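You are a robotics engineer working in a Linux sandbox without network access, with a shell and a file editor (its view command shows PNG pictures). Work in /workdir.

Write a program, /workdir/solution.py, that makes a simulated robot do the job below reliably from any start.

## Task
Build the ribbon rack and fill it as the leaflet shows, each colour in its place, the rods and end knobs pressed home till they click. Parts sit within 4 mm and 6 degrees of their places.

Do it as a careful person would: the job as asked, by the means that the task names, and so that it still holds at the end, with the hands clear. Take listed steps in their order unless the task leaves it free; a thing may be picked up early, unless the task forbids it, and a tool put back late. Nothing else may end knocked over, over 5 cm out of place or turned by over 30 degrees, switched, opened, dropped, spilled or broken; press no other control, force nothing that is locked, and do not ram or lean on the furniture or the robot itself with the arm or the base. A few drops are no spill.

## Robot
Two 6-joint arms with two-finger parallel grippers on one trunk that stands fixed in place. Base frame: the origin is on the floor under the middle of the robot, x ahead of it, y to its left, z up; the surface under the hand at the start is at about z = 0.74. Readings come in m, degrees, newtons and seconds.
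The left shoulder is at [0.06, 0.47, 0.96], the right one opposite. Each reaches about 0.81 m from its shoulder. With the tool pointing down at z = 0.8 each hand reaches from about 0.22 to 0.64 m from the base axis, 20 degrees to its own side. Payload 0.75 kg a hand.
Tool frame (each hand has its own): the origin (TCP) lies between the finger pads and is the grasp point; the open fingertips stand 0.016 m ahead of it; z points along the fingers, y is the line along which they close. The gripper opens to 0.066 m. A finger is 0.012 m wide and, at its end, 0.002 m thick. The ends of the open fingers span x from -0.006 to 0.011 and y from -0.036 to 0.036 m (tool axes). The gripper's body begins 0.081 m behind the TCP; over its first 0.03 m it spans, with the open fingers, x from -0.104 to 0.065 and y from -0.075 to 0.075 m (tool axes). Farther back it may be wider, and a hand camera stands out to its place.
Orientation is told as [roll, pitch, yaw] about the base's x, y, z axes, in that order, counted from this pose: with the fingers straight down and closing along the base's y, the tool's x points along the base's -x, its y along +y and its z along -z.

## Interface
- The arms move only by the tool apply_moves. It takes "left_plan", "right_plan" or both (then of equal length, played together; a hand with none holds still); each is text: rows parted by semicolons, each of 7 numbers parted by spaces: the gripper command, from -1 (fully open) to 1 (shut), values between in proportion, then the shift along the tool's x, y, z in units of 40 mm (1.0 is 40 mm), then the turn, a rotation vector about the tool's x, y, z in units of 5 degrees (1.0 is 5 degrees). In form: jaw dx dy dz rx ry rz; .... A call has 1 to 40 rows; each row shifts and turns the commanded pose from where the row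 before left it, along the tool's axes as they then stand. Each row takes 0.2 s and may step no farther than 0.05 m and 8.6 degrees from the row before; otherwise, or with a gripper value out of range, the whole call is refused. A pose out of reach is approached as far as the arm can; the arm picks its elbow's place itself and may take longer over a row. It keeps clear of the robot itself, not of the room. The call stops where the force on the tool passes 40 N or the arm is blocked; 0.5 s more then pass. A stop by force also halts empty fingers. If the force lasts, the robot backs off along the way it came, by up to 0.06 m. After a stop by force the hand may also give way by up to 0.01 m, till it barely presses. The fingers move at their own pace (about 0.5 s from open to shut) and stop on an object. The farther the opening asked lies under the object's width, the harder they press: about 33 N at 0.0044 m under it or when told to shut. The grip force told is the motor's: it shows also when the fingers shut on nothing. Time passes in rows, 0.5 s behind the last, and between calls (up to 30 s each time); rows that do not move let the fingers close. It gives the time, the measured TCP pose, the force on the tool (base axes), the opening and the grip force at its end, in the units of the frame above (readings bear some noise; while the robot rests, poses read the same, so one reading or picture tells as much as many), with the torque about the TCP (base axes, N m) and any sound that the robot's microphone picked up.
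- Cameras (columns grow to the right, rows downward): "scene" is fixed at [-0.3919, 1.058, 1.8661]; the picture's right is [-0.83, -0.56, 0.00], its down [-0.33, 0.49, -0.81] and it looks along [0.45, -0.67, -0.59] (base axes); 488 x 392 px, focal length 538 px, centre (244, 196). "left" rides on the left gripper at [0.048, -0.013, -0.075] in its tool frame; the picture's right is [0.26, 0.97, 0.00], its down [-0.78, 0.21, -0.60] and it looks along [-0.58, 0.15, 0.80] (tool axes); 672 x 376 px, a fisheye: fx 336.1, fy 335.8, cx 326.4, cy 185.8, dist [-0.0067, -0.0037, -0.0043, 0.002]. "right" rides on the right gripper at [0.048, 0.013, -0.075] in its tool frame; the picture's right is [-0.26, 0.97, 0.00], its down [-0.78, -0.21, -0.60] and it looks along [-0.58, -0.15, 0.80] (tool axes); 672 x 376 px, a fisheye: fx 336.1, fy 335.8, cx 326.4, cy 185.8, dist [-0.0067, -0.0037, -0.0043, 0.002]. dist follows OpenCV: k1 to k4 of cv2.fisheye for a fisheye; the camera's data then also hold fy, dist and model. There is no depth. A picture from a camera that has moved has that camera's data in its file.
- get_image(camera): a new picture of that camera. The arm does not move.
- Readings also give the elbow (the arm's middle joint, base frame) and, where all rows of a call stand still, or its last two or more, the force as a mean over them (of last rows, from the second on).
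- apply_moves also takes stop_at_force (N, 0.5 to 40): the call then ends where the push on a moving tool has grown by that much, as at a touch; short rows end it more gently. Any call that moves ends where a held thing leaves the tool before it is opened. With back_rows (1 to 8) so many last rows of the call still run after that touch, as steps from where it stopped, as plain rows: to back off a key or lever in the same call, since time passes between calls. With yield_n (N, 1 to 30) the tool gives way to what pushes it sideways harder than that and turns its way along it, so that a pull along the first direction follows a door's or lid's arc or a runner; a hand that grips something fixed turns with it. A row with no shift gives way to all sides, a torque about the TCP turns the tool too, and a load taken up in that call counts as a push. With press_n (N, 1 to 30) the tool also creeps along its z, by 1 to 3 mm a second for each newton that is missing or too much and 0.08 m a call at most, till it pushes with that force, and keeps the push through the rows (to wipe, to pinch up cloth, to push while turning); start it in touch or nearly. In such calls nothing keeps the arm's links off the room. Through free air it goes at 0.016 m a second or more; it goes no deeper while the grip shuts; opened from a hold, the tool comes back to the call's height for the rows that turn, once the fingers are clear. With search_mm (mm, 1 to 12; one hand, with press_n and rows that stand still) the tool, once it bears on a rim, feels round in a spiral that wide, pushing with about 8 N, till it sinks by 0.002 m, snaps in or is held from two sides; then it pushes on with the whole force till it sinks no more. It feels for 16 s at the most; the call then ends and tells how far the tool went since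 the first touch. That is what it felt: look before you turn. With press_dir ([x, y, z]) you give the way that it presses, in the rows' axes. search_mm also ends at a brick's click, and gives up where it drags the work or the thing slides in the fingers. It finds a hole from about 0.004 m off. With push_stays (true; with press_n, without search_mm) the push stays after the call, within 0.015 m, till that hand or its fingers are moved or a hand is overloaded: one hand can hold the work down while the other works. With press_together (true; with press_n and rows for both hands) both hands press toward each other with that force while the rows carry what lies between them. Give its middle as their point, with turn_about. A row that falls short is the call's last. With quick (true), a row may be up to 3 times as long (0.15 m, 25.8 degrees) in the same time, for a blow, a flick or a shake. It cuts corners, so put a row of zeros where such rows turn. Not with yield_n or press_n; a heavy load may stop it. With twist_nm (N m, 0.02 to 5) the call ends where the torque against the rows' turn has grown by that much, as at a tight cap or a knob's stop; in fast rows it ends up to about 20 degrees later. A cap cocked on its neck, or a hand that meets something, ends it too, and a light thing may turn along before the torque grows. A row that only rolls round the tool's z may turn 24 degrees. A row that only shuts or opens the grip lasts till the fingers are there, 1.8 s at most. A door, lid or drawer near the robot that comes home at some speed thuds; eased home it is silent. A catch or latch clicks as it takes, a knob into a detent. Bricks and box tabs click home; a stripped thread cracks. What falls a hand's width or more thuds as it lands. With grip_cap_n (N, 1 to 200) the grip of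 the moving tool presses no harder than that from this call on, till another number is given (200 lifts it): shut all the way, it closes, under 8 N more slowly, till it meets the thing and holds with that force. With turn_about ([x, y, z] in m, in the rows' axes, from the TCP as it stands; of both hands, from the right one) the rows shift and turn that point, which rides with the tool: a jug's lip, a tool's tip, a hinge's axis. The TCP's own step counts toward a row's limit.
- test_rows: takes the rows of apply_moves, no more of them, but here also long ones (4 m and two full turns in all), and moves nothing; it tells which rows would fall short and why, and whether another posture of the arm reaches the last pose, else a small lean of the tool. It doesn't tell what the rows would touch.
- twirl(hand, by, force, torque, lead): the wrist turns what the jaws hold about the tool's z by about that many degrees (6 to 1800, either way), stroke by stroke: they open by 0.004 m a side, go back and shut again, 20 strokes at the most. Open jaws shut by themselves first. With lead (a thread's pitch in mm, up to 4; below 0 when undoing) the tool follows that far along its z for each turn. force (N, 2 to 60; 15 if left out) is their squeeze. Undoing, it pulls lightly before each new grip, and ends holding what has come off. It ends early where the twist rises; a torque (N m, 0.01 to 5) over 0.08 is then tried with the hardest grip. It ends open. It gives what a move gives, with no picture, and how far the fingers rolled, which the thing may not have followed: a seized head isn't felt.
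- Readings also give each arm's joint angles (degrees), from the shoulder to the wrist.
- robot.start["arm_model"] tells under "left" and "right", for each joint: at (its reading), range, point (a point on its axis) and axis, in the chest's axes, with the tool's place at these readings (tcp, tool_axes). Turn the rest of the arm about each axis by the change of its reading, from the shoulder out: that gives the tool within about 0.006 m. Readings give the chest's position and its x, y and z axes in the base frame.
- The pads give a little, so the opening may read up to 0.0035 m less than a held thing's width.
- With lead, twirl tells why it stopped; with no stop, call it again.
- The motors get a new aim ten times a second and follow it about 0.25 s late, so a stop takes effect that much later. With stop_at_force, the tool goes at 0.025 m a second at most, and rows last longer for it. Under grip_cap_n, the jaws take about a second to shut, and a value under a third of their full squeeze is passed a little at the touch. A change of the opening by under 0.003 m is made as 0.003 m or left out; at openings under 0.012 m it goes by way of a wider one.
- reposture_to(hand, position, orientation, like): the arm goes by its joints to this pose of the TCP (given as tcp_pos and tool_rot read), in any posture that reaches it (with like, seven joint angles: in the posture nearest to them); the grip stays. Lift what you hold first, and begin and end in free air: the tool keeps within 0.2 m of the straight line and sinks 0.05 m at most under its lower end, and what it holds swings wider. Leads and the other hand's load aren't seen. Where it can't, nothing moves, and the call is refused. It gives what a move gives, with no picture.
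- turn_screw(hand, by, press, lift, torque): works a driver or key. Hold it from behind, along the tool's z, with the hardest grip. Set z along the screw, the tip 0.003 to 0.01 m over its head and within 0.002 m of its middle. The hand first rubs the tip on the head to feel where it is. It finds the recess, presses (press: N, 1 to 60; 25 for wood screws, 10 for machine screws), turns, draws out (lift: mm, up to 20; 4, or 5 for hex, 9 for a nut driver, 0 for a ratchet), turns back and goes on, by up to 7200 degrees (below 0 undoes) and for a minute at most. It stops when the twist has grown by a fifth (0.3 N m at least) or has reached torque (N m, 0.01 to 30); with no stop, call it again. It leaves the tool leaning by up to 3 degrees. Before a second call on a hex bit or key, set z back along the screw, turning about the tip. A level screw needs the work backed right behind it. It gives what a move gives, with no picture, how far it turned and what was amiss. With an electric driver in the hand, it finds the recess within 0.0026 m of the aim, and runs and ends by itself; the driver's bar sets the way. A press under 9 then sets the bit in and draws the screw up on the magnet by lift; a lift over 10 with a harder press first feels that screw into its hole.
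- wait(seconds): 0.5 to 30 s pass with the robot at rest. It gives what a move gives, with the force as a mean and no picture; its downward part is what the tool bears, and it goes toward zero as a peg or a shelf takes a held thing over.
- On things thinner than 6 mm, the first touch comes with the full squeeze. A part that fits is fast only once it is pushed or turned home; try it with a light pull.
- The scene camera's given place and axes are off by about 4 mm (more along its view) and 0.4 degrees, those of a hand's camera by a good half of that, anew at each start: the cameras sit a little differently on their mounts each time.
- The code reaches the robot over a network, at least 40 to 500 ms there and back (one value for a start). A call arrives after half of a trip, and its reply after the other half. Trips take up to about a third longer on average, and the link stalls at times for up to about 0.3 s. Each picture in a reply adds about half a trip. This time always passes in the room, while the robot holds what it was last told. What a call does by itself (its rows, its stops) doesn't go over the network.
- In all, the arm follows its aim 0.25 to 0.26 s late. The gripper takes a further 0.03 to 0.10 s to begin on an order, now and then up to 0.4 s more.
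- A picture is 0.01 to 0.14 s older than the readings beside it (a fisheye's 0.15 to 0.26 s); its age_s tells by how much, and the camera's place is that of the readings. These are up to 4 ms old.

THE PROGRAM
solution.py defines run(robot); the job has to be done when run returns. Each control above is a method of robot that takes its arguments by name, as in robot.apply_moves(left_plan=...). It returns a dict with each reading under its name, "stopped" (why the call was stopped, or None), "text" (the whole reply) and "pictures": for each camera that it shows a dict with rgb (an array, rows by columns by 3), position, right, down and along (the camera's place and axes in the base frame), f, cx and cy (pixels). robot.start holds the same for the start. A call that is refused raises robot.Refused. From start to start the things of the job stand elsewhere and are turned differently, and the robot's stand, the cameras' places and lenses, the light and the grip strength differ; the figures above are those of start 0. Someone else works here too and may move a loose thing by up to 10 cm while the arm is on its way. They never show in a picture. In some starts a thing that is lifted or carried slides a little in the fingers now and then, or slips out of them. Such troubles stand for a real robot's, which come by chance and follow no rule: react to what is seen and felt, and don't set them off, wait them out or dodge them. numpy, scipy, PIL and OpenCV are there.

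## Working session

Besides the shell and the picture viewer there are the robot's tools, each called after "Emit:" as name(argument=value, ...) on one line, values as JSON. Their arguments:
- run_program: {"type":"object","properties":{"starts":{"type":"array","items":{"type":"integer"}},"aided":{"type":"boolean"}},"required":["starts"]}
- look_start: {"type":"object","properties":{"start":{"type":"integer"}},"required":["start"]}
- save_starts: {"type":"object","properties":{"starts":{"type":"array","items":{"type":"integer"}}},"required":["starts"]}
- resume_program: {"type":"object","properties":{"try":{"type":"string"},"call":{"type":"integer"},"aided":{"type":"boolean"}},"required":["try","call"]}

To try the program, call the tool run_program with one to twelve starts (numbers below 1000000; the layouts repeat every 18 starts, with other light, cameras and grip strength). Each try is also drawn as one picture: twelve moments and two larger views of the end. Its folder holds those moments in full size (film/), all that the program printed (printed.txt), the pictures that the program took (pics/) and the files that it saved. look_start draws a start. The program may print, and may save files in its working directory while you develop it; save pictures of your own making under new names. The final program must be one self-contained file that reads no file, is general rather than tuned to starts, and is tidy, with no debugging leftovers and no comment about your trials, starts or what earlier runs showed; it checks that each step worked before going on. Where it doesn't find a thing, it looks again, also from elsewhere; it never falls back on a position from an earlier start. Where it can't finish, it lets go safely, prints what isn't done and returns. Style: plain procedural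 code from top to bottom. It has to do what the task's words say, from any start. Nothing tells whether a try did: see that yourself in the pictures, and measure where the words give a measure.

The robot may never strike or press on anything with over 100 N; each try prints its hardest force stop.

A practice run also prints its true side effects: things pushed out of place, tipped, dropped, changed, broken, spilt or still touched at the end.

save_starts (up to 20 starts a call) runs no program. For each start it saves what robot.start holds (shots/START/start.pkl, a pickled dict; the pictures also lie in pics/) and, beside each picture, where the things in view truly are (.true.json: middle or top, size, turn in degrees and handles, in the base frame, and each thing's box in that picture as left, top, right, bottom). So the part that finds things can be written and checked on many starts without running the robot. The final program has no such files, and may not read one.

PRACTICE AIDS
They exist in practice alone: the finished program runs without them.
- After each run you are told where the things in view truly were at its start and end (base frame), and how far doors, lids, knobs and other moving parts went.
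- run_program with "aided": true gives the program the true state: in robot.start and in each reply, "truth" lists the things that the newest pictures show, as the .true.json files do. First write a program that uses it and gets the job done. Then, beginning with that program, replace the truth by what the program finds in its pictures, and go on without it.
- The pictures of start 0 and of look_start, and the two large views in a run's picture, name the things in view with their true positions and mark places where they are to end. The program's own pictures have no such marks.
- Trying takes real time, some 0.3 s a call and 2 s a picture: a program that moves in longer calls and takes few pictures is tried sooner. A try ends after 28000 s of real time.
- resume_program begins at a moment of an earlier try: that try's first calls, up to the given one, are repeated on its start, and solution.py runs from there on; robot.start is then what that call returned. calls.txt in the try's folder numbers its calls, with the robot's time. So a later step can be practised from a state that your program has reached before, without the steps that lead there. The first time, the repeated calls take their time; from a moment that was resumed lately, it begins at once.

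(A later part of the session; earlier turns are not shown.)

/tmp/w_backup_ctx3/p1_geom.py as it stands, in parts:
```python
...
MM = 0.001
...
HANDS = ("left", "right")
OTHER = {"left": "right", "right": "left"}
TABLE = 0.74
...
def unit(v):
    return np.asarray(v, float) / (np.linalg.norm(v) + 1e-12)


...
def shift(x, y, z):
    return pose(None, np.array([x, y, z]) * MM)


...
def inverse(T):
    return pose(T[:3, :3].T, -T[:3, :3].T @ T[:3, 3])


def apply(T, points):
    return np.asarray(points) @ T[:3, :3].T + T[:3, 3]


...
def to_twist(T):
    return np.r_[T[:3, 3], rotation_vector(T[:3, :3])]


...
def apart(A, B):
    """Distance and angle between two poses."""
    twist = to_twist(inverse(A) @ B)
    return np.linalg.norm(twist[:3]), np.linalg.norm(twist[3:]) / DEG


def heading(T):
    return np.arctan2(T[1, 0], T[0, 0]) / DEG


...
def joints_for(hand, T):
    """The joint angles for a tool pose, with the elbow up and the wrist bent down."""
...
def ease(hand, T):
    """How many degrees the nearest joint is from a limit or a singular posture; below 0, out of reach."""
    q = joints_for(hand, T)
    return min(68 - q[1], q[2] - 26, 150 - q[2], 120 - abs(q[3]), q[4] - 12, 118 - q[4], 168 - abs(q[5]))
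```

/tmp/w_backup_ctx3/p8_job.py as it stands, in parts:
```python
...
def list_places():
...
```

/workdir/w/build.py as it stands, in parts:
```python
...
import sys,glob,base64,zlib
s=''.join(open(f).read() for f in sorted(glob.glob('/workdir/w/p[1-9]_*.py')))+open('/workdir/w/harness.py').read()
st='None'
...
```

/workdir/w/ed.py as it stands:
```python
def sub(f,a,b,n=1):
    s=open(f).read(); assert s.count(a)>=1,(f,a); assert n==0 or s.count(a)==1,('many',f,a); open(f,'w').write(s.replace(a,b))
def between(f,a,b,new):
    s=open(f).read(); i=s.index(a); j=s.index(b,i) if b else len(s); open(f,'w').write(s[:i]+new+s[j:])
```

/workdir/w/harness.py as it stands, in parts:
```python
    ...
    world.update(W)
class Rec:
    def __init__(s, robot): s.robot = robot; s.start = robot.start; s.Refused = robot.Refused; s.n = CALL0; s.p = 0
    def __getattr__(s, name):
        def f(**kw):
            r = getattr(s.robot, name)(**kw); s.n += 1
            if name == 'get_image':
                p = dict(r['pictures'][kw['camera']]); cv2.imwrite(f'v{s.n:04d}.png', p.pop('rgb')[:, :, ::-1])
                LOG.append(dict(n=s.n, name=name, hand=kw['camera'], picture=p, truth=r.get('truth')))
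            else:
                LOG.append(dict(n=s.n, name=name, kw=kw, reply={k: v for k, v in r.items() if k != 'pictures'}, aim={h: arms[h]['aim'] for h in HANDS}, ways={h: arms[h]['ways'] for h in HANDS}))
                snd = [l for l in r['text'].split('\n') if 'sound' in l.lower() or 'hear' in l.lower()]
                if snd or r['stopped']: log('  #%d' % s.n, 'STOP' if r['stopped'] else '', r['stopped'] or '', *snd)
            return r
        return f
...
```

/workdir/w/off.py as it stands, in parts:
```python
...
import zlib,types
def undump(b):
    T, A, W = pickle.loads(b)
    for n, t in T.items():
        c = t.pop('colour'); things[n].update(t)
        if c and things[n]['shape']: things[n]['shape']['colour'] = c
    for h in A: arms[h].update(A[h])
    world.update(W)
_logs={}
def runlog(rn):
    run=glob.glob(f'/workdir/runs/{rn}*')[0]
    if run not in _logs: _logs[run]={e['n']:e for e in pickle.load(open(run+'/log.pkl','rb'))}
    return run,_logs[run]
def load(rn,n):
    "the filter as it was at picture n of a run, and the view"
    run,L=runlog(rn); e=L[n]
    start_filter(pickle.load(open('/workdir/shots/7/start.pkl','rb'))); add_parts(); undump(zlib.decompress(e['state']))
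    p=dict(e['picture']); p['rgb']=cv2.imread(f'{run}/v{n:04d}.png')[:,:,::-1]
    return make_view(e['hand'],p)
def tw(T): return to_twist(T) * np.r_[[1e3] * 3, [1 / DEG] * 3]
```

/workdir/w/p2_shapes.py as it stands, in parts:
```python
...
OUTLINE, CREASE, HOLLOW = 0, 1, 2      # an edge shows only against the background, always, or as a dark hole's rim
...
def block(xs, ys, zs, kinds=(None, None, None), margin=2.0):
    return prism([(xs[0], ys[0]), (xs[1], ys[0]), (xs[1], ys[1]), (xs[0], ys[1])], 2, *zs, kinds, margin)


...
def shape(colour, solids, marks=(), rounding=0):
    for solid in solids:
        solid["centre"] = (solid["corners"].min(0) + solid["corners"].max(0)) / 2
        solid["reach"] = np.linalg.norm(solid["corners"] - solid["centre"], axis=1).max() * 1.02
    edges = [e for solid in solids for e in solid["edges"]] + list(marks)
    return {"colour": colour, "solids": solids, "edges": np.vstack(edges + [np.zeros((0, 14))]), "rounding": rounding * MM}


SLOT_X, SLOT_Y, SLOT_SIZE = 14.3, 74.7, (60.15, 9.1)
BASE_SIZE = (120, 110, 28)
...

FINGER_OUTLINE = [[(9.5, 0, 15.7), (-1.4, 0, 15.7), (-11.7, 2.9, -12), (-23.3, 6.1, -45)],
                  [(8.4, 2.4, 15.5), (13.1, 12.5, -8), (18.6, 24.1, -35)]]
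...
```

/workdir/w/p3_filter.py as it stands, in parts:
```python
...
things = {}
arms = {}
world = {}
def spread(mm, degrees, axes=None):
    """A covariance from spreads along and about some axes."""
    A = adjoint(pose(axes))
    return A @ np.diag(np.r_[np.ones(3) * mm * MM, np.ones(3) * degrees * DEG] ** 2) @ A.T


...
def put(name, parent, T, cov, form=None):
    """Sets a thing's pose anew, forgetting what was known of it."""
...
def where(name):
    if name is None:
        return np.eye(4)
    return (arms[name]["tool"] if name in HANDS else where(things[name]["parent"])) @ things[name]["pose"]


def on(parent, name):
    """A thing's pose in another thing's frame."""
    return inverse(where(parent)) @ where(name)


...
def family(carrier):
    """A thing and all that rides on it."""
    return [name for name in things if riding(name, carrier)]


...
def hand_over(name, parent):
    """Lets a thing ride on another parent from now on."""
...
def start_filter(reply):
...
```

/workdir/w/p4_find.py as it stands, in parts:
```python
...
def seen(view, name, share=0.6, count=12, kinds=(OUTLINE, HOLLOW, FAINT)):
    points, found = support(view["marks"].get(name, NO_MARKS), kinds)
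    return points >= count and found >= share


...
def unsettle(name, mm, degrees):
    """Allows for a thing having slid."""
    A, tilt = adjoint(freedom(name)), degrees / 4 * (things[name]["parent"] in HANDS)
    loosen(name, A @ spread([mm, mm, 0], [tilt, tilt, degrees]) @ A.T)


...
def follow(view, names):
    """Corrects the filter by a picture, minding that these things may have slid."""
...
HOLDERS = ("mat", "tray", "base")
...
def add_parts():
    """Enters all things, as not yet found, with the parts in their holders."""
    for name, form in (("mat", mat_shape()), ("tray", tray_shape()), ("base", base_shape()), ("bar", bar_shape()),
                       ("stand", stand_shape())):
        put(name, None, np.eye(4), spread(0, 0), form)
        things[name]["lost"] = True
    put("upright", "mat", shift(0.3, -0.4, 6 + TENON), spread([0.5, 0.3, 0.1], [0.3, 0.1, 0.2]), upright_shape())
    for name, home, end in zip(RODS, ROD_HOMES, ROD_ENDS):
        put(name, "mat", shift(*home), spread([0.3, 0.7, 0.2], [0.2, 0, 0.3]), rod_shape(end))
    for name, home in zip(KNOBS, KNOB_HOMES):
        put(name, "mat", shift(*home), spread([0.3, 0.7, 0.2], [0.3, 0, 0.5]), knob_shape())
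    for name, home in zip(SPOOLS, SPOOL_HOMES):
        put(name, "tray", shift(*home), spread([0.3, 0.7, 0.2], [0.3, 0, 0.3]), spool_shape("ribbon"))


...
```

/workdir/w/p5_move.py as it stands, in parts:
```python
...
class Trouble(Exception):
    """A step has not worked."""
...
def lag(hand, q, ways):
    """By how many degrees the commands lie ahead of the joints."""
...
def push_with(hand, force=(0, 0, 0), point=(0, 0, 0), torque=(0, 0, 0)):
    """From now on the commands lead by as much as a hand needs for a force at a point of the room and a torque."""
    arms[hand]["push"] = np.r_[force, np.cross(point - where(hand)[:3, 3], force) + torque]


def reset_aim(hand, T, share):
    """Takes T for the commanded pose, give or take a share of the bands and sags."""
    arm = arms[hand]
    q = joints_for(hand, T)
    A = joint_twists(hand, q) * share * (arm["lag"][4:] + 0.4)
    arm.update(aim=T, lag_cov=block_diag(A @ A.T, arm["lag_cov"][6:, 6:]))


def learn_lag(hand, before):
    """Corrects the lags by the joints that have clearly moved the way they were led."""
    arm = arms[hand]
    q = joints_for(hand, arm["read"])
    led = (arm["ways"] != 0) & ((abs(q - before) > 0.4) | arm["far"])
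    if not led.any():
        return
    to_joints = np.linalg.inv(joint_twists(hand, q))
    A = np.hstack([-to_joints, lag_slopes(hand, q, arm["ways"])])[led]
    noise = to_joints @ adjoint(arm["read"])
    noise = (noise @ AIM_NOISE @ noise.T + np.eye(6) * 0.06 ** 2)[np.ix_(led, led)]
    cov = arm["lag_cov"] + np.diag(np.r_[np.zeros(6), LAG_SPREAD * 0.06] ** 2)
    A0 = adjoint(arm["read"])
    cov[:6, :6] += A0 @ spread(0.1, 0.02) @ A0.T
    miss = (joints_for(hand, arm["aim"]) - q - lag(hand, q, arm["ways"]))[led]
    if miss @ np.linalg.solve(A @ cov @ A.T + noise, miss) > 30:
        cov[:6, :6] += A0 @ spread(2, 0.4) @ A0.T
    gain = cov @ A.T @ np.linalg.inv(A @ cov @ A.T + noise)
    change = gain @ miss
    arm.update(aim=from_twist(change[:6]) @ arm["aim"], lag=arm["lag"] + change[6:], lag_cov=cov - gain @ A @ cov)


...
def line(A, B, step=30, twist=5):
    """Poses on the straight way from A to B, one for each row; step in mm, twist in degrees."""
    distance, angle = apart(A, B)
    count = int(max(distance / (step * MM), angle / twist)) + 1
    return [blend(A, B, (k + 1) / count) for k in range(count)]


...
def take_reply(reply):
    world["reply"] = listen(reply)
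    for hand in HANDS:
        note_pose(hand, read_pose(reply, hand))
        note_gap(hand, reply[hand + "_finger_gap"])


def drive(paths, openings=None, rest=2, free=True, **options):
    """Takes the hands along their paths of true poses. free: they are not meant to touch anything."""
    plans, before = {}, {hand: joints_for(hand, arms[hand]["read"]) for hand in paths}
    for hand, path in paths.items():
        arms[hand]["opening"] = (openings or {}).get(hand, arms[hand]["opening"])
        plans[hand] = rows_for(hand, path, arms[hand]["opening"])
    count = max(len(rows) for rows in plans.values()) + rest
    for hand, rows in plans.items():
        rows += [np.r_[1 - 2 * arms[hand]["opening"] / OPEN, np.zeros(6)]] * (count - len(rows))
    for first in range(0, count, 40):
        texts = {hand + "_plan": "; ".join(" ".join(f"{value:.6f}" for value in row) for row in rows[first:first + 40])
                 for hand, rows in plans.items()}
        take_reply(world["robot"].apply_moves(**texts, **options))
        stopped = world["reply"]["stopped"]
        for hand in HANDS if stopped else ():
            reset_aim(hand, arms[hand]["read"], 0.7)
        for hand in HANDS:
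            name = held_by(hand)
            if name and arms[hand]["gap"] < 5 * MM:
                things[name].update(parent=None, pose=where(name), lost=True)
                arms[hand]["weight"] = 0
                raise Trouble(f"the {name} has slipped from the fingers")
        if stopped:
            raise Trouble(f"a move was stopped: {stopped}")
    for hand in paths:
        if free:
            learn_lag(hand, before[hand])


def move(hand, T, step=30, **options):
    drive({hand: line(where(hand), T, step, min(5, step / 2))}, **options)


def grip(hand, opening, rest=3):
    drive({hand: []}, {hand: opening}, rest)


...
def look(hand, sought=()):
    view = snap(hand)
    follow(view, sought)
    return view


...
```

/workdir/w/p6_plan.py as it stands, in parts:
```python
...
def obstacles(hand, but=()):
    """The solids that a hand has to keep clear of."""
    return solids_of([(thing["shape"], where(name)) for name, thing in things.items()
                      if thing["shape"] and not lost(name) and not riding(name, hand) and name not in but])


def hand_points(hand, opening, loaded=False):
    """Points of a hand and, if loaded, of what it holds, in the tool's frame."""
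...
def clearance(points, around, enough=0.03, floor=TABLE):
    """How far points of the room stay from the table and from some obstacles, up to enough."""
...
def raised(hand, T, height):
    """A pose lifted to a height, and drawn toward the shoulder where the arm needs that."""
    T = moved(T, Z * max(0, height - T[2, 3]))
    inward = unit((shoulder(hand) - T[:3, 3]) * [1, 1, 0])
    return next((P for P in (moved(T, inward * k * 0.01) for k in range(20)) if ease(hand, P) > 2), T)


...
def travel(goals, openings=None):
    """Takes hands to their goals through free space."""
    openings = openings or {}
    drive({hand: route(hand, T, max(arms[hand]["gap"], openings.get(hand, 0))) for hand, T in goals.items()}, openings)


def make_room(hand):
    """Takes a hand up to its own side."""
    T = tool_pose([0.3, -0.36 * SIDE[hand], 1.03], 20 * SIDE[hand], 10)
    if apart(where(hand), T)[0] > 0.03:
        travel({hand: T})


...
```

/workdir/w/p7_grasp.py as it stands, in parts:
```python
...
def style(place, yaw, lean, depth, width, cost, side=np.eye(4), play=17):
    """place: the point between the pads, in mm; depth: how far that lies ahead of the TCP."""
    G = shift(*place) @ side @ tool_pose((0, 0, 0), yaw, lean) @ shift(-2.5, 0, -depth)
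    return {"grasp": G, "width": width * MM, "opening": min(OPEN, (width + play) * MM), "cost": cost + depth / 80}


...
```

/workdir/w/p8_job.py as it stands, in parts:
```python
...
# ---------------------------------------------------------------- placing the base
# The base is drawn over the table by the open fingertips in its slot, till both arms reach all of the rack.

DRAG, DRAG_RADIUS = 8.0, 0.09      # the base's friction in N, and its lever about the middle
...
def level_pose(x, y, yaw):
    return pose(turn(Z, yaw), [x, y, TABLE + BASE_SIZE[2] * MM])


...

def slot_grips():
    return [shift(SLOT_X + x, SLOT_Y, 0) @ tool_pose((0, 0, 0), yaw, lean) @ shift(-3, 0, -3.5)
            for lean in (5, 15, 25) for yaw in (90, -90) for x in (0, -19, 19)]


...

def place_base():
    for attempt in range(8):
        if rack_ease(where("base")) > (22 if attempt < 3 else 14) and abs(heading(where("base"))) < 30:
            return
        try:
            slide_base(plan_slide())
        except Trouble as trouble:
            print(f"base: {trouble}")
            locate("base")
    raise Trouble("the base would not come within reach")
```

```bash
cd /workdir/w; cp -r /workdir/w /tmp/w_backup_ctx5 2>/dev/null; cat ed.py; python3 - <<'E'
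from ed import *
sub('p2_shapes.py','''FINGER_OUTLINE = [[''','''def slab_shape():
    """The slab on which the robot's arms stand."""
    return shape(None, [block((-250, 185), (-600, 600), (770, 831))])


FINGER_OUTLINE = [[''')
sub('p4_find.py','''        things[name]["lost"] = True
    put("upright"''','''        things[name]["lost"] = True
    put("slab", None, np.eye(4), spread(0, 0), slab_shape())
    put("upright"''')
sub('p5_move.py','''    led = (arm["ways"] != 0) & ((abs(q - before) > 0.4) | arm["far"])
    if not led.any():''','''    ahead = joints_for(hand, arm["aim"]) - q - lag(hand, q, np.zeros(6))
    beyond = abs(ahead) > lag(hand, q, np.ones(6)) - lag(hand, q, np.zeros(6)) + 0.2
    led = (arm["ways"] != 0) & ((abs(q - before) > 0.4) | arm["far"])
    arm["ways"], led = np.where(beyond & ~led, np.sign(ahead), arm["ways"]), led | beyond
    if not led.any():''')
sub('p5_move.py','''        for hand in HANDS if stopped else ():
            reset_aim(hand, arms[hand]["read"], 0.7)
        for hand in HANDS:
''','''        for hand in HANDS:
            if stopped:
                reset_aim(hand, arms[hand]["read"], 0.7)
            elif any(key.startswith(hand + " hand out of reach") for key in world["reply"]):
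                reset_aim(hand, arms[hand]["aim"], 6)
''')
between('p8_job.py','def slot_grips():','def place_base():','''def bridge_grips():
    """The ways to pinch the strip between the base's slot and its edge."""
    middle = (SLOT_Y + SLOT_SIZE[1] + BASE_SIZE[1]) / 2
    return [style((SLOT_X + x, middle, -8), yaw, lean, 8, BRIDGE, abs(lean - 25) / 100 + abs(x) / 150, play=7)
            for lean in (-20, 0, 15, 30, 45) for yaw in (0, 180) for x in (0, -25, 25)]


def drag_to(hand, goal):
    """Draws the base a short way, leading by the force and the torque that its friction takes."""
    B, G = where("base"), on("base", hand)
    twist = to_twist(inverse(B) @ goal)
    drag = unit([twist[0], twist[1], twist[5] * DRAG_RADIUS]) * DRAG
    push_with(hand, B[:3, :2] @ drag[:2], B[:3, 3], Z * drag[2] * DRAG_RADIUS)
    arms[hand]["weight"] = 2
    hand_over("base", hand)
    try:
        drive({hand: [T @ G for T in line(B, goal, 6, 2.5)]}, rest=1, free=False)
    finally:
        push_with(hand)
        B = where("base")
        put("base", None, level_pose(B[0, 3], B[1, 3], heading(B)), spread([3, 3, 0.5], [0.5, 0.5, 3]))
    if not seen(look(hand, ["base"]), "base", 0.7, 40) or apart(where("base"), goal)[0] > 0.05:
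        raise Trouble("the base has not followed the hand")
    log("   drag", tw(on("base", hand)).round(1), "short", tw(inverse(where("base")) @ goal).round(1), "base", tw(where("base")).round(1), "T", world["reply"][hand + "_wrist_torque"], "gap %.1f" % (arms[hand]["gap"] / MM))


def slide_base(path):
    """Draws the base along as much of a path as one hand can follow."""
    options, around = [], obstacles("base", family("left") + family("right"))
    for hand in HANDS:
        for way in bridge_grips():
            G, points = way["grasp"], hand_points(hand, way["opening"])
            eases = np.minimum.accumulate([ease(hand, where("base") @ G @ shift(0, 0, -30))] + [ease(hand, B @ G) for B in path])
            count = 0
            while count < len(path) and eases[count + 1] > 6 and clearance(apply(path[count] @ G, points), around) > 4 * MM:
                count += 1
            options.append((count + min(eases[count], 20) / 5 - 4 * way["cost"], count, hand, way))
    _, count, hand, way = max(options, key=lambda option: option[0])
    if count < 1:
        raise Trouble("no hand reaches the base's slot")
    log("   slide", hand, count, "of", len(path), tw(way["grasp"]).round())
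    make_room(OTHER[hand])
    travel({hand: raised(hand, where("base") @ way["grasp"], TABLE + 0.1)}, {hand: way["opening"]})
    for back in (28, 0):
        unsettle("base", 2, 1)
        if not seen(look(hand, ["base"]), "base", 0.7, 30, [HOLLOW]):
            raise Trouble("the base is not where it was")
        move(hand, where("base") @ way["grasp"] @ shift(0, 0, -back), 15 if back else 6)
    try:
        grip(hand, 0, 4)
        if abs(arms[hand]["gap"] - way["width"] + MM) > 3 * MM:
            raise Trouble("the base is not between the fingers")
        for last in list(range(4, count - 1, 5)) + [count - 1]:
            drag_to(hand, path[last])
    finally:
        arms[hand]["weight"] = 0
        reset_aim(hand, arms[hand]["aim"], 1.5)
        drive({hand: [where(hand)]}, {hand: way["opening"]}, 3, False)
        move(hand, where(hand) @ shift(0, 0, -45), 8)
        put("base", None, level_pose(*where("base")[:2, 3], heading(where("base"))), spread([2, 2, 0.1], [0.05, 0.05, 1]))
    for name in HOLDERS:
        unsettle(name, 3, 1)
    look(hand, ["base"])


''')
sub('p8_job.py','''# The base is drawn over the table by the open fingertips in its slot, till both arms reach all of the rack.
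''','''# The base is drawn over the table, till both arms reach all of the rack.

BRIDGE = BASE_SIZE[1] - SLOT_Y - SLOT_SIZE[1]''')
between('harness.py','def undump(b):','class Rec:','''def undump(b):
    T, A, W = pickle.loads(b)
    new = np.concatenate([np.r_[things[n]['at']] for n in T] + [np.r_[arms[h]['at']] for h in A]); old = np.concatenate([np.r_[t.pop('at')] for t in list(T.values()) + list(A.values())])
    C = np.zeros_like(world['cov']); C[np.ix_(new, new)] = W['cov'][np.ix_(old, old)]; W['cov'] = C
    for n, t in T.items():
        c = t.pop('colour'); things[n].update(t)
        if c: things[n]['shape']['colour'] = c
    for h in A: arms[h].update(A[h])
    world.update(W)
''')
between('off.py','def undump(b):','_logs={}','''def undump(b):
    T, A, W = pickle.loads(b)
    new = np.concatenate([np.r_[things[n]['at']] for n in T] + [np.r_[arms[h]['at']] for h in A]); old = np.concatenate([np.r_[t.pop('at')] for t in list(T.values()) + list(A.values())])
    C = np.zeros_like(world['cov']); C[np.ix_(new, new)] = W['cov'][np.ix_(old, old)]; W['cov'] = C
    for n, t in T.items():
        c = t.pop('colour'); things[n].update(t)
        if c and things[n]['shape']: things[n]['shape']['colour'] = c
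    for h in A: arms[h].update(A[h])
    world.update(W)
def log(*a): print(*a)
def mark(t): pass
def state(rn,n):
    run=glob.glob(f'/workdir/runs/{rn}*')[0]
    start_filter(pickle.load(open('/workdir/shots/7/start.pkl','rb'))); add_parts(); undump(open(f'{run}/state{n}.pkl','rb').read()); list_places()
''')
E
grep -n "def held_by" -A3 p5_move.py; grep -n "BRIDGE =" -B2 -A3 p8_job.py; python3 build.py x12
```

```text
def sub(f,a,b,n=1):
    s=open(f).read(); assert s.count(a)>=1,(f,a); assert n==0 or s.count(a)==1,('many',f,a); open(f,'w').write(s.replace(a,b))
def between(f,a,b,new):
    s=open(f).read(); i=s.index(a); j=s.index(b,i) if b else len(s); open(f,'w').write(s[:i]+new+s[j:])
129:def held_by(hand):
130-    return next((name for name, thing in things.items() if thing["parent"] == hand and not name.startswith(hand)), None)
131-
132-
75-# The base is drawn over the table, till both arms reach all of the rack.
76-
77:BRIDGE = BASE_SIZE[1] - SLOT_Y - SLOT_SIZE[1]
78-DRAG, DRAG_RADIUS = 8.0, 0.09      # the base's friction in N, and its lever about the middle
79-
80-
```

Emit:
run_program(starts=[1,2,16,17])

```text
start 1: the program ran to its end; ended at 86 s after 49 calls; force stops 0; side effects: none; picture: runs/024_start1/film.png
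truly, at the start (base frame, m): rack base middle [0.507, -0.037, 0.754], turned -100.0 degrees; rack upright middle [0.481, 0.385, 0.828], turned -4.0 degrees; ribbon spool middle [0.482, -0.292, 0.774], turned -7.0 degrees; ribbon spool middle [0.572, -0.36, 0.774], turned -7.0 degrees; ribbon spool middle [0.384, -0.28, 0.774], turned -7.0 degrees; ribbon spool middle [0.586, -0.249, 0.774], turned -7.0 degrees; ribbon spool middle [0.467, -0.403, 0.774], turned -7.0 degrees; ribbon spool middle [0.377, -0.335, 0.774], turned -7.0 degrees; ribbon spool middle [0.579, -0.305, 0.774], turned -7.0 degrees; ribbon spool middle [0.37, -0.391, 0.774], turned -7.0 degrees; ribbon spool middle [0.489, -0.237, 0.774], turned -7.0 degrees; ribbon spool middle [0.564, -0.416, 0.774], turned -7.0 degrees; ribbon spool middle [0.392, -0.224, 0.774], turned -7.0 degrees; ribbon spool middle [0.474, -0.348, 0.774], turned -7.0 degrees; guide bar middle [0.362, 0.272, 0.768], turned -94.0 degrees; long rod middle [0.593, 0.264, 0.762], turned -4.0 degrees
truly, at the end (base frame, m): rack base middle [0.381, -0.033, 0.754], turned -97.0 degrees; rack upright middle [0.481, 0.385, 0.828], turned -4.0 degrees; ribbon spool middle [0.482, -0.292, 0.774], turned -7.0 degrees; ribbon spool middle [0.572, -0.36, 0.774], turned -7.0 degrees; ribbon spool middle [0.384, -0.28, 0.774], turned -7.0 degrees; ribbon spool middle [0.586, -0.249, 0.774], turned -7.0 degrees; ribbon spool middle [0.467, -0.403, 0.774], turned -7.0 degrees; ribbon spool middle [0.377, -0.335, 0.774], turned -7.0 degrees; ribbon spool middle [0.579, -0.305, 0.774], turned -7.0 degrees; ribbon spool middle [0.37, -0.391, 0.774], turned -7.0 degrees; ribbon spool middle [0.489, -0.237, 0.774], turned -7.0 degrees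; ribbon spool middle [0.564, -0.416, 0.774], turned -7.0 degrees; ribbon spool middle [0.392, -0.224, 0.774], turned -7.0 degrees; ribbon spool middle [0.474, -0.348, 0.774], turned -7.0 degrees; guide bar middle [0.362, 0.272, 0.768], turned -94.0 degrees; long rod middle [0.593, 0.264, 0.762], turned -4.0 degrees
base: the base is not where it was
base [384. -34. 768.  -0.  -0.  -8.] bar [367. 273. 781.  -1.   0. 175.]
calls 49 real 81

start 2: the program ran to its end; ended at 107 s after 62 calls; force stops 1, the hardest at 40 N; side effects: none; picture: runs/024_start2/film.png
truly, at the start (base frame, m): rack base middle [0.438, -0.009, 0.754], turned 100.0 degrees; rack upright middle [0.466, 0.37, 0.828], turned 0.0 degrees; ribbon spool middle [0.442, -0.31, 0.774], turned 8.0 degrees; ribbon spool middle [0.546, -0.352, 0.774], turned 8.0 degrees; ribbon spool middle [0.345, -0.323, 0.774], turned 8.0 degrees; ribbon spool middle [0.531, -0.241, 0.774], turned 8.0 degrees; ribbon spool middle [0.457, -0.421, 0.774], turned 8.0 degrees; ribbon spool middle [0.352, -0.378, 0.774], turned 8.0 degrees; ribbon spool middle [0.539, -0.297, 0.774], turned 8.0 degrees; ribbon spool middle [0.359, -0.434, 0.774], turned 8.0 degrees; ribbon spool middle [0.434, -0.254, 0.774], turned 8.0 degrees; ribbon spool middle [0.554, -0.408, 0.774], turned 8.0 degrees; ribbon spool middle [0.337, -0.267, 0.774], turned 8.0 degrees; ribbon spool middle [0.449, -0.365, 0.774], turned 8.0 degrees; guide bar middle [0.314, 0.312, 0.753], turned 86.0 degrees; long rod middle [0.586, 0.256, 0.762], turned 0.0 degrees
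truly, at the end (base frame, m): rack base middle [0.402, -0.049, 0.754], turned -91.0 degrees; rack upright middle [0.466, 0.37, 0.828], turned 0.0 degrees; ribbon spool middle [0.442, -0.31, 0.774], turned 8.0 degrees; ribbon spool middle [0.546, -0.352, 0.774], turned 8.0 degrees; ribbon spool middle [0.345, -0.323, 0.774], turned 8.0 degrees; ribbon spool middle [0.531, -0.241, 0.774], turned 8.0 degrees; ribbon spool middle [0.457, -0.421, 0.774], turned 8.0 degrees; ribbon spool middle [0.352, -0.378, 0.774], turned 8.0 degrees; ribbon spool middle [0.539, -0.297, 0.774], turned 8.0 degrees; ribbon spool middle [0.359, -0.434, 0.774], turned 8.0 degrees; ribbon spool middle [0.434, -0.254, 0.774], turned 8.0 degrees; ribbon spool middle [0.554, -0.408, 0.774], turned 8.0 degrees; ribbon spool middle [0.337, -0.267, 0.774], turned 8.0 degrees; ribbon spool middle [0.449, -0.365, 0.774], turned 8.0 degrees; guide bar middle [0.314, 0.312, 0.753], turned 86.0 degrees; long rod middle [0.586, 0.256, 0.762], turned 0.0 degrees
base: a move was stopped: stopped in row 3 (right hand): the force on the tool passed its limit at 40 N (the readings are from after the stop); the commanded pose is now the measured one
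base [409. -51. 768.  -0.  -0.  -2.] bar [ 308.  310.  751. -136.    6.  115.]
calls 62 real 111

start 16: the program ran to its end; ended at 180 s after 79 calls; force stops 1, the hardest at 40 N; side effects: none; picture: runs/024_start16/film.png
truly, at the start (base frame, m): rack base middle [0.402, -0.153, 0.754], turned 96.0 degrees; rack upright middle [0.405, 0.249, 0.828], turned 3.0 degrees; ribbon spool middle [0.4, -0.428, 0.774], turned 4.0 degrees; ribbon spool middle [0.502, -0.477, 0.774], turned 4.0 degrees; ribbon spool middle [0.302, -0.436, 0.774], turned 4.0 degrees; ribbon spool middle [0.493, -0.365, 0.774], turned 4.0 degrees; ribbon spool middle [0.408, -0.54, 0.774], turned 4.0 degrees; ribbon spool middle [0.306, -0.492, 0.774], turned 4.0 degrees; ribbon spool middle [0.497, -0.421, 0.774], turned 4.0 degrees; ribbon spool middle [0.31, -0.547, 0.774], turned 4.0 degrees; ribbon spool middle [0.395, -0.373, 0.774], turned 4.0 degrees; ribbon spool middle [0.506, -0.533, 0.774], turned 4.0 degrees; ribbon spool middle [0.298, -0.38, 0.774], turned 4.0 degrees; ribbon spool middle [0.404, -0.484, 0.774], turned 4.0 degrees; guide bar middle [0.3, 0.123, 0.768], turned -87.0 degrees; long rod middle [0.531, 0.141, 0.762], turned 3.0 degrees
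truly, at the end (base frame, m): rack base middle [0.374, -0.132, 0.754], turned 73.0 degrees; rack upright middle [0.405, 0.249, 0.828], turned 3.0 degrees; ribbon spool middle [0.4, -0.428, 0.774], turned 4.0 degrees; ribbon spool middle [0.502, -0.477, 0.774], turned 4.0 degrees; ribbon spool middle [0.302, -0.436, 0.774], turned 4.0 degrees; ribbon spool middle [0.493, -0.365, 0.774], turned 4.0 degrees; ribbon spool middle [0.408, -0.54, 0.774], turned 4.0 degrees; ribbon spool middle [0.306, -0.492, 0.774], turned 4.0 degrees; ribbon spool middle [0.497, -0.421, 0.774], turned 4.0 degrees; ribbon spool middle [0.31, -0.547, 0.774], turned 4.0 degrees; ribbon spool middle [0.395, -0.373, 0.774], turned 4.0 degrees; ribbon spool middle [0.506, -0.533, 0.774], turned 4.0 degrees; ribbon spool middle [0.298, -0.38, 0.774], turned 4.0 degrees; ribbon spool middle [0.404, -0.484, 0.774], turned 4.0 degrees; guide bar middle [0.3, 0.123, 0.768], turned -87.0 degrees; long rod middle [0.531, 0.141, 0.762], turned 3.0 degrees
base: a move was stopped: stopped in row 1 (right hand): the force on the tool passed its limit at 40 N (the readings are from after the stop); the commanded pose is now the measured one
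base: the base is not where it was
base: the base is not where it was
base: the base is not where it was
base: the base is not where it was
base: the base is not where it was
base: the base is not where it was
base: the base is not where it was
Traceback (most recent call last):
  File "solution.py", line 2204, in run
    main()
    ~~~~^^
  File "solution.py", line 2213, in main
    place_base(); mark("based")
    ~~~~~~~~~~^^
  File "solution.py", line 1822, in place_base
    raise Trouble("the base would not come within reach")
<run_path>.Trouble: the base would not come within reach

calls 79 real 140

start 17: the program ran to its end; ended at 61 s after 33 calls; force stops 0; side effects: none; picture: runs/024_start17/film.png
truly, at the start (base frame, m): rack base middle [0.392, -0.192, 0.754], turned -176.0 degrees; rack upright middle [0.402, 0.241, 0.828], turned -3.0 degrees; ribbon spool middle [0.402, -0.476, 0.774], turned -4.0 degrees; ribbon spool middle [0.496, -0.539, 0.774], turned -4.0 degrees; ribbon spool middle [0.305, -0.469, 0.774], turned -4.0 degrees; ribbon spool middle [0.504, -0.427, 0.774], turned -4.0 degrees; ribbon spool middle [0.394, -0.588, 0.774], turned -4.0 degrees; ribbon spool middle [0.301, -0.525, 0.774], turned -4.0 degrees; ribbon spool middle [0.5, -0.483, 0.774], turned -4.0 degrees; ribbon spool middle [0.297, -0.581, 0.774], turned -4.0 degrees; ribbon spool middle [0.406, -0.42, 0.774], turned -4.0 degrees; ribbon spool middle [0.492, -0.595, 0.774], turned -4.0 degrees; ribbon spool middle [0.308, -0.413, 0.774], turned -4.0 degrees; ribbon spool middle [0.398, -0.532, 0.774], turned -4.0 degrees; guide bar middle [0.283, 0.128, 0.768], turned -93.0 degrees; long rod middle [0.515, 0.121, 0.762], turned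 -3.0 degrees
truly, at the end (base frame, m): rack base middle [0.307, -0.113, 0.754], turned -107.0 degrees; rack upright middle [0.402, 0.243, 0.828], turned -4.0 degrees; ribbon spool middle [0.402, -0.476, 0.774], turned -4.0 degrees; ribbon spool middle [0.496, -0.539, 0.774], turned -4.0 degrees; ribbon spool middle [0.305, -0.469, 0.774], turned -4.0 degrees; ribbon spool middle [0.504, -0.427, 0.774], turned -4.0 degrees; ribbon spool middle [0.394, -0.588, 0.774], turned -4.0 degrees; ribbon spool middle [0.301, -0.525, 0.774], turned -4.0 degrees; ribbon spool middle [0.5, -0.483, 0.774], turned -4.0 degrees; ribbon spool middle [0.297, -0.581, 0.774], turned -4.0 degrees; ribbon spool middle [0.406, -0.42, 0.774], turned -4.0 degrees; ribbon spool middle [0.492, -0.595, 0.774], turned -4.0 degrees; ribbon spool middle [0.308, -0.413, 0.774], turned -4.0 degrees; ribbon spool middle [0.398, -0.532, 0.774], turned -4.0 degrees; guide bar middle [0.282, 0.13, 0.768], turned -94.0 degrees; long rod middle [0.513, 0.121, 0.762], turned -4.0 degrees
base [ 310. -128.  768.   -0.    0.  -16.] bar [280. 113. 778.  -0.   1. 178.]
calls 33 real 59
```

```bash
cd /workdir; wc -l w/p*.py; for s in 1 2 16 17; do echo "=== $s"; grep -E "slide|drag|STOP|^base|TROUBLE" runs/024_start$s/log.txt | cut -c1-220; done
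```

```text
   154 w/p1_geom.py
   192 w/p2_shapes.py
   503 w/p3_filter.py
   265 w/p4_find.py
   200 w/p5_move.py
   161 w/p6_plan.py
   145 w/p7_grasp.py
   202 w/p8_job.py
   324 w/p9_main.py
    13 w/plot.py
  2159 total
=== 1
   slide left 13 of 13 [-13.  97.   0.   0. 150.   0.]
   slide left 8 of 8 [ 15.  97.   0.   0. 165.   0.]
   drag [ 12.3  96.7  -0.2   6.5 165.6   0.5] short [-2.3  3.5 -0.1  0.3  0.3 -3.2] base [409.9 -22.2 768.1  -0.3  -0.3  -6.9] T [0.2, -0.07, 0.44] gap 26.7
   drag [ 10.5  96.6  -0.4  13.  166.    0.2] short [-0.6  1.9 -0.   0.2  0.5 -2.6] base [382.3 -32.2 768.   -0.3  -0.5  -7.4] T [0.27, -0.18, 0.55] gap 27.7
base [384. -34. 768.  -0.  -0.  -8.] 26.405902546465782
=== 2
   slide right 37 of 47 [ 15.  97.   0.   0. 165.   0.]
   drag [ 18.2  96.8  -1.5   0.1 164.3   0.5] short [-0.9 -3.5  0.2  0.4 -0.  -0.4] base [ 428.9  -50.7  767.7    0.     0.6 -175.3] T [-0.15, 0.05, 0.04] gap 25.6
   drag [ 20.9  97.1  -0.9  17.5 163.7  -0.4] short [-14.1   4.7   0.5   0.5   0.4 -10.6] base [416.5 -40.  767.6   0.4  -0.8 170. ] T [-0.22, 0.12, 0.58] gap 28.6
   drag [ 27.2  97.3  -0.6  33.8 161.8  -0.6] short [-8.5  3.4  0.6  0.8  0.6 -9.7] base [424.6 -39.4 767.5   0.3  -1.3 144.3] T [-0.38, 0.46, 0.85] gap 33.9
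   drag [ 27.6  97.    1.1  36.2 162.    0.6] short [-0.8 -0.5  0.3  0.8  0.5 -1. ] base [428.8 -46.5 767.7  -0.   -1.1 110.6] T [-0.09, 0.2, 0.74] gap 34.5
   drag [ 29.2  97.    2.3  39.5 162.1   0.8] short [-2.5 -0.3  0.3  0.8  0.3 -2.3] base [429.4 -44.6 767.7  -0.4  -0.9  87. ] T [-0.16, -0.13, 0.75] gap 35.5
   drag [ 35.1  97.2   6.3  48.4 159.8   1.3] short [-5.5  2.1  0.4  0.9 -0.1 -6.4] base [433.6 -42.9 767.7  -0.9  -0.4  66.2] T [0.21, 0.13, 1.04] gap 39.6
   drag [ 35.7  96.9   6.8  45.7 161.    2.5] short [ 2.5  1.2  0.4  0.9 -0.   2.1] base [428.1 -49.5 767.6  -0.9  -0.2  32.7] T [0.23, 0.0, 0.98] gap 37.9
   drag [ 35.5  96.4   7.3  40.3 162.3   4.3] short [6.7 1.1 0.4 0.9 0.1 1.9] base [423.8 -50.7 767.6  -0.9  -0.3  22.9] T [-0.37, 0.24, 0.73] gap 35.2
   slide left 8 of 8 [ 15.  97.   0.   0. 165.   0.]
  #44 STOP stopped in row 3 (right hand): the force on the tool passed its limit at 40 N (the readings are from after the stop); the commanded pose is now the measured one
   slide left 8 of 8 [ 15.  97.   0.   0. 165.   0.]
   drag [ 18.2  96.7  -1.4  18.7 164.8  -0.8] short [-10.3   2.7   0.    0.6   0.4 -11. ] base [413.4 -54.4 768.1  -0.6  -0.4  14.5] T [0.18, 0.15, 0.47] gap 29.1
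   drag [ 19.8  96.3  -0.7  33.3 163.3  -1.2] short [-9.3  4.   0.3  0.6  0.4 -8.8] base [408.7 -51.2 767.8  -0.7  -0.4  -1.2] T [0.28, 0.05, 0.89] gap 33.4
base [409. -51. 768.  -0.  -0.  -2.] 21.67114075113541
=== 16
   slide right 48 of 48 [ 17.  97.   0.   0. 180.   0.]
   drag [ 17.7  97.1  -4.7  -0.4 179.1   1. ] short [-4.5  0.4 -0.1  0.5 -0.3 -1.3] base [ 370.3 -146.   768.    -0.6   -0.7  177.6] T [0.29, -0.07, 0.01] gap 25.7
  #29 STOP stopped in row 1 (right hand): the force on the tool passed its limit at 40 N (the readings are from after the stop); the commanded pose is now the measured one
   slide right 42 of 42 [ 15.  97.   0.   0. 165.   0.]
   slide right 42 of 42 [ 15.  97.   0.   0. 165.   0.]
   slide right 42 of 42 [ 15.  97.   0.   0. 165.   0.]
   slide right 42 of 42 [ 15.  97.   0.   0. 165.   0.]
   slide right 42 of 42 [ 15.  97.   0.   0. 165.   0.]
   slide right 42 of 42 [ 15.  97.   0.   0. 165.   0.]
   slide right 42 of 42 [ 15.  97.   0.   0. 165.   0.]
=== 17
   slide right 15 of 15 [ 15.  97.   0.   0. 165.   0.]
   drag [  8.2  97.2  -1.1  -3.6 165.1   0.4] short [ 3.4  0.   0.5  0.2 -0.2  3.2] base [ 365.7 -176.   767.5   -0.     0.3  -63. ] T [-0.33, 0.05, -0.59] gap 25.9
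   drag [ 10.7  97.1  -1.5  -8.7 166.1   1.5] short [15.  -0.1  0.5  0.2  0.5  3.8] base [ 330.9 -145.6  767.3   -0.4   -0.4  -38.7] T [-0.22, 0.08, -0.53] gap 26.9
   drag [  3.4  97.2  -1.1 -18.2 166.1   2.3] short [ 4.4 -0.2  0.7 -0.1  0.3  6.7] base [ 313.6 -129.6  767.3    0.1   -0.3  -16.7] T [-0.27, 0.05, -0.5] gap 29.0
base [ 310. -128.  768.   -0.    0.  -16.] 24.01224541067016
```

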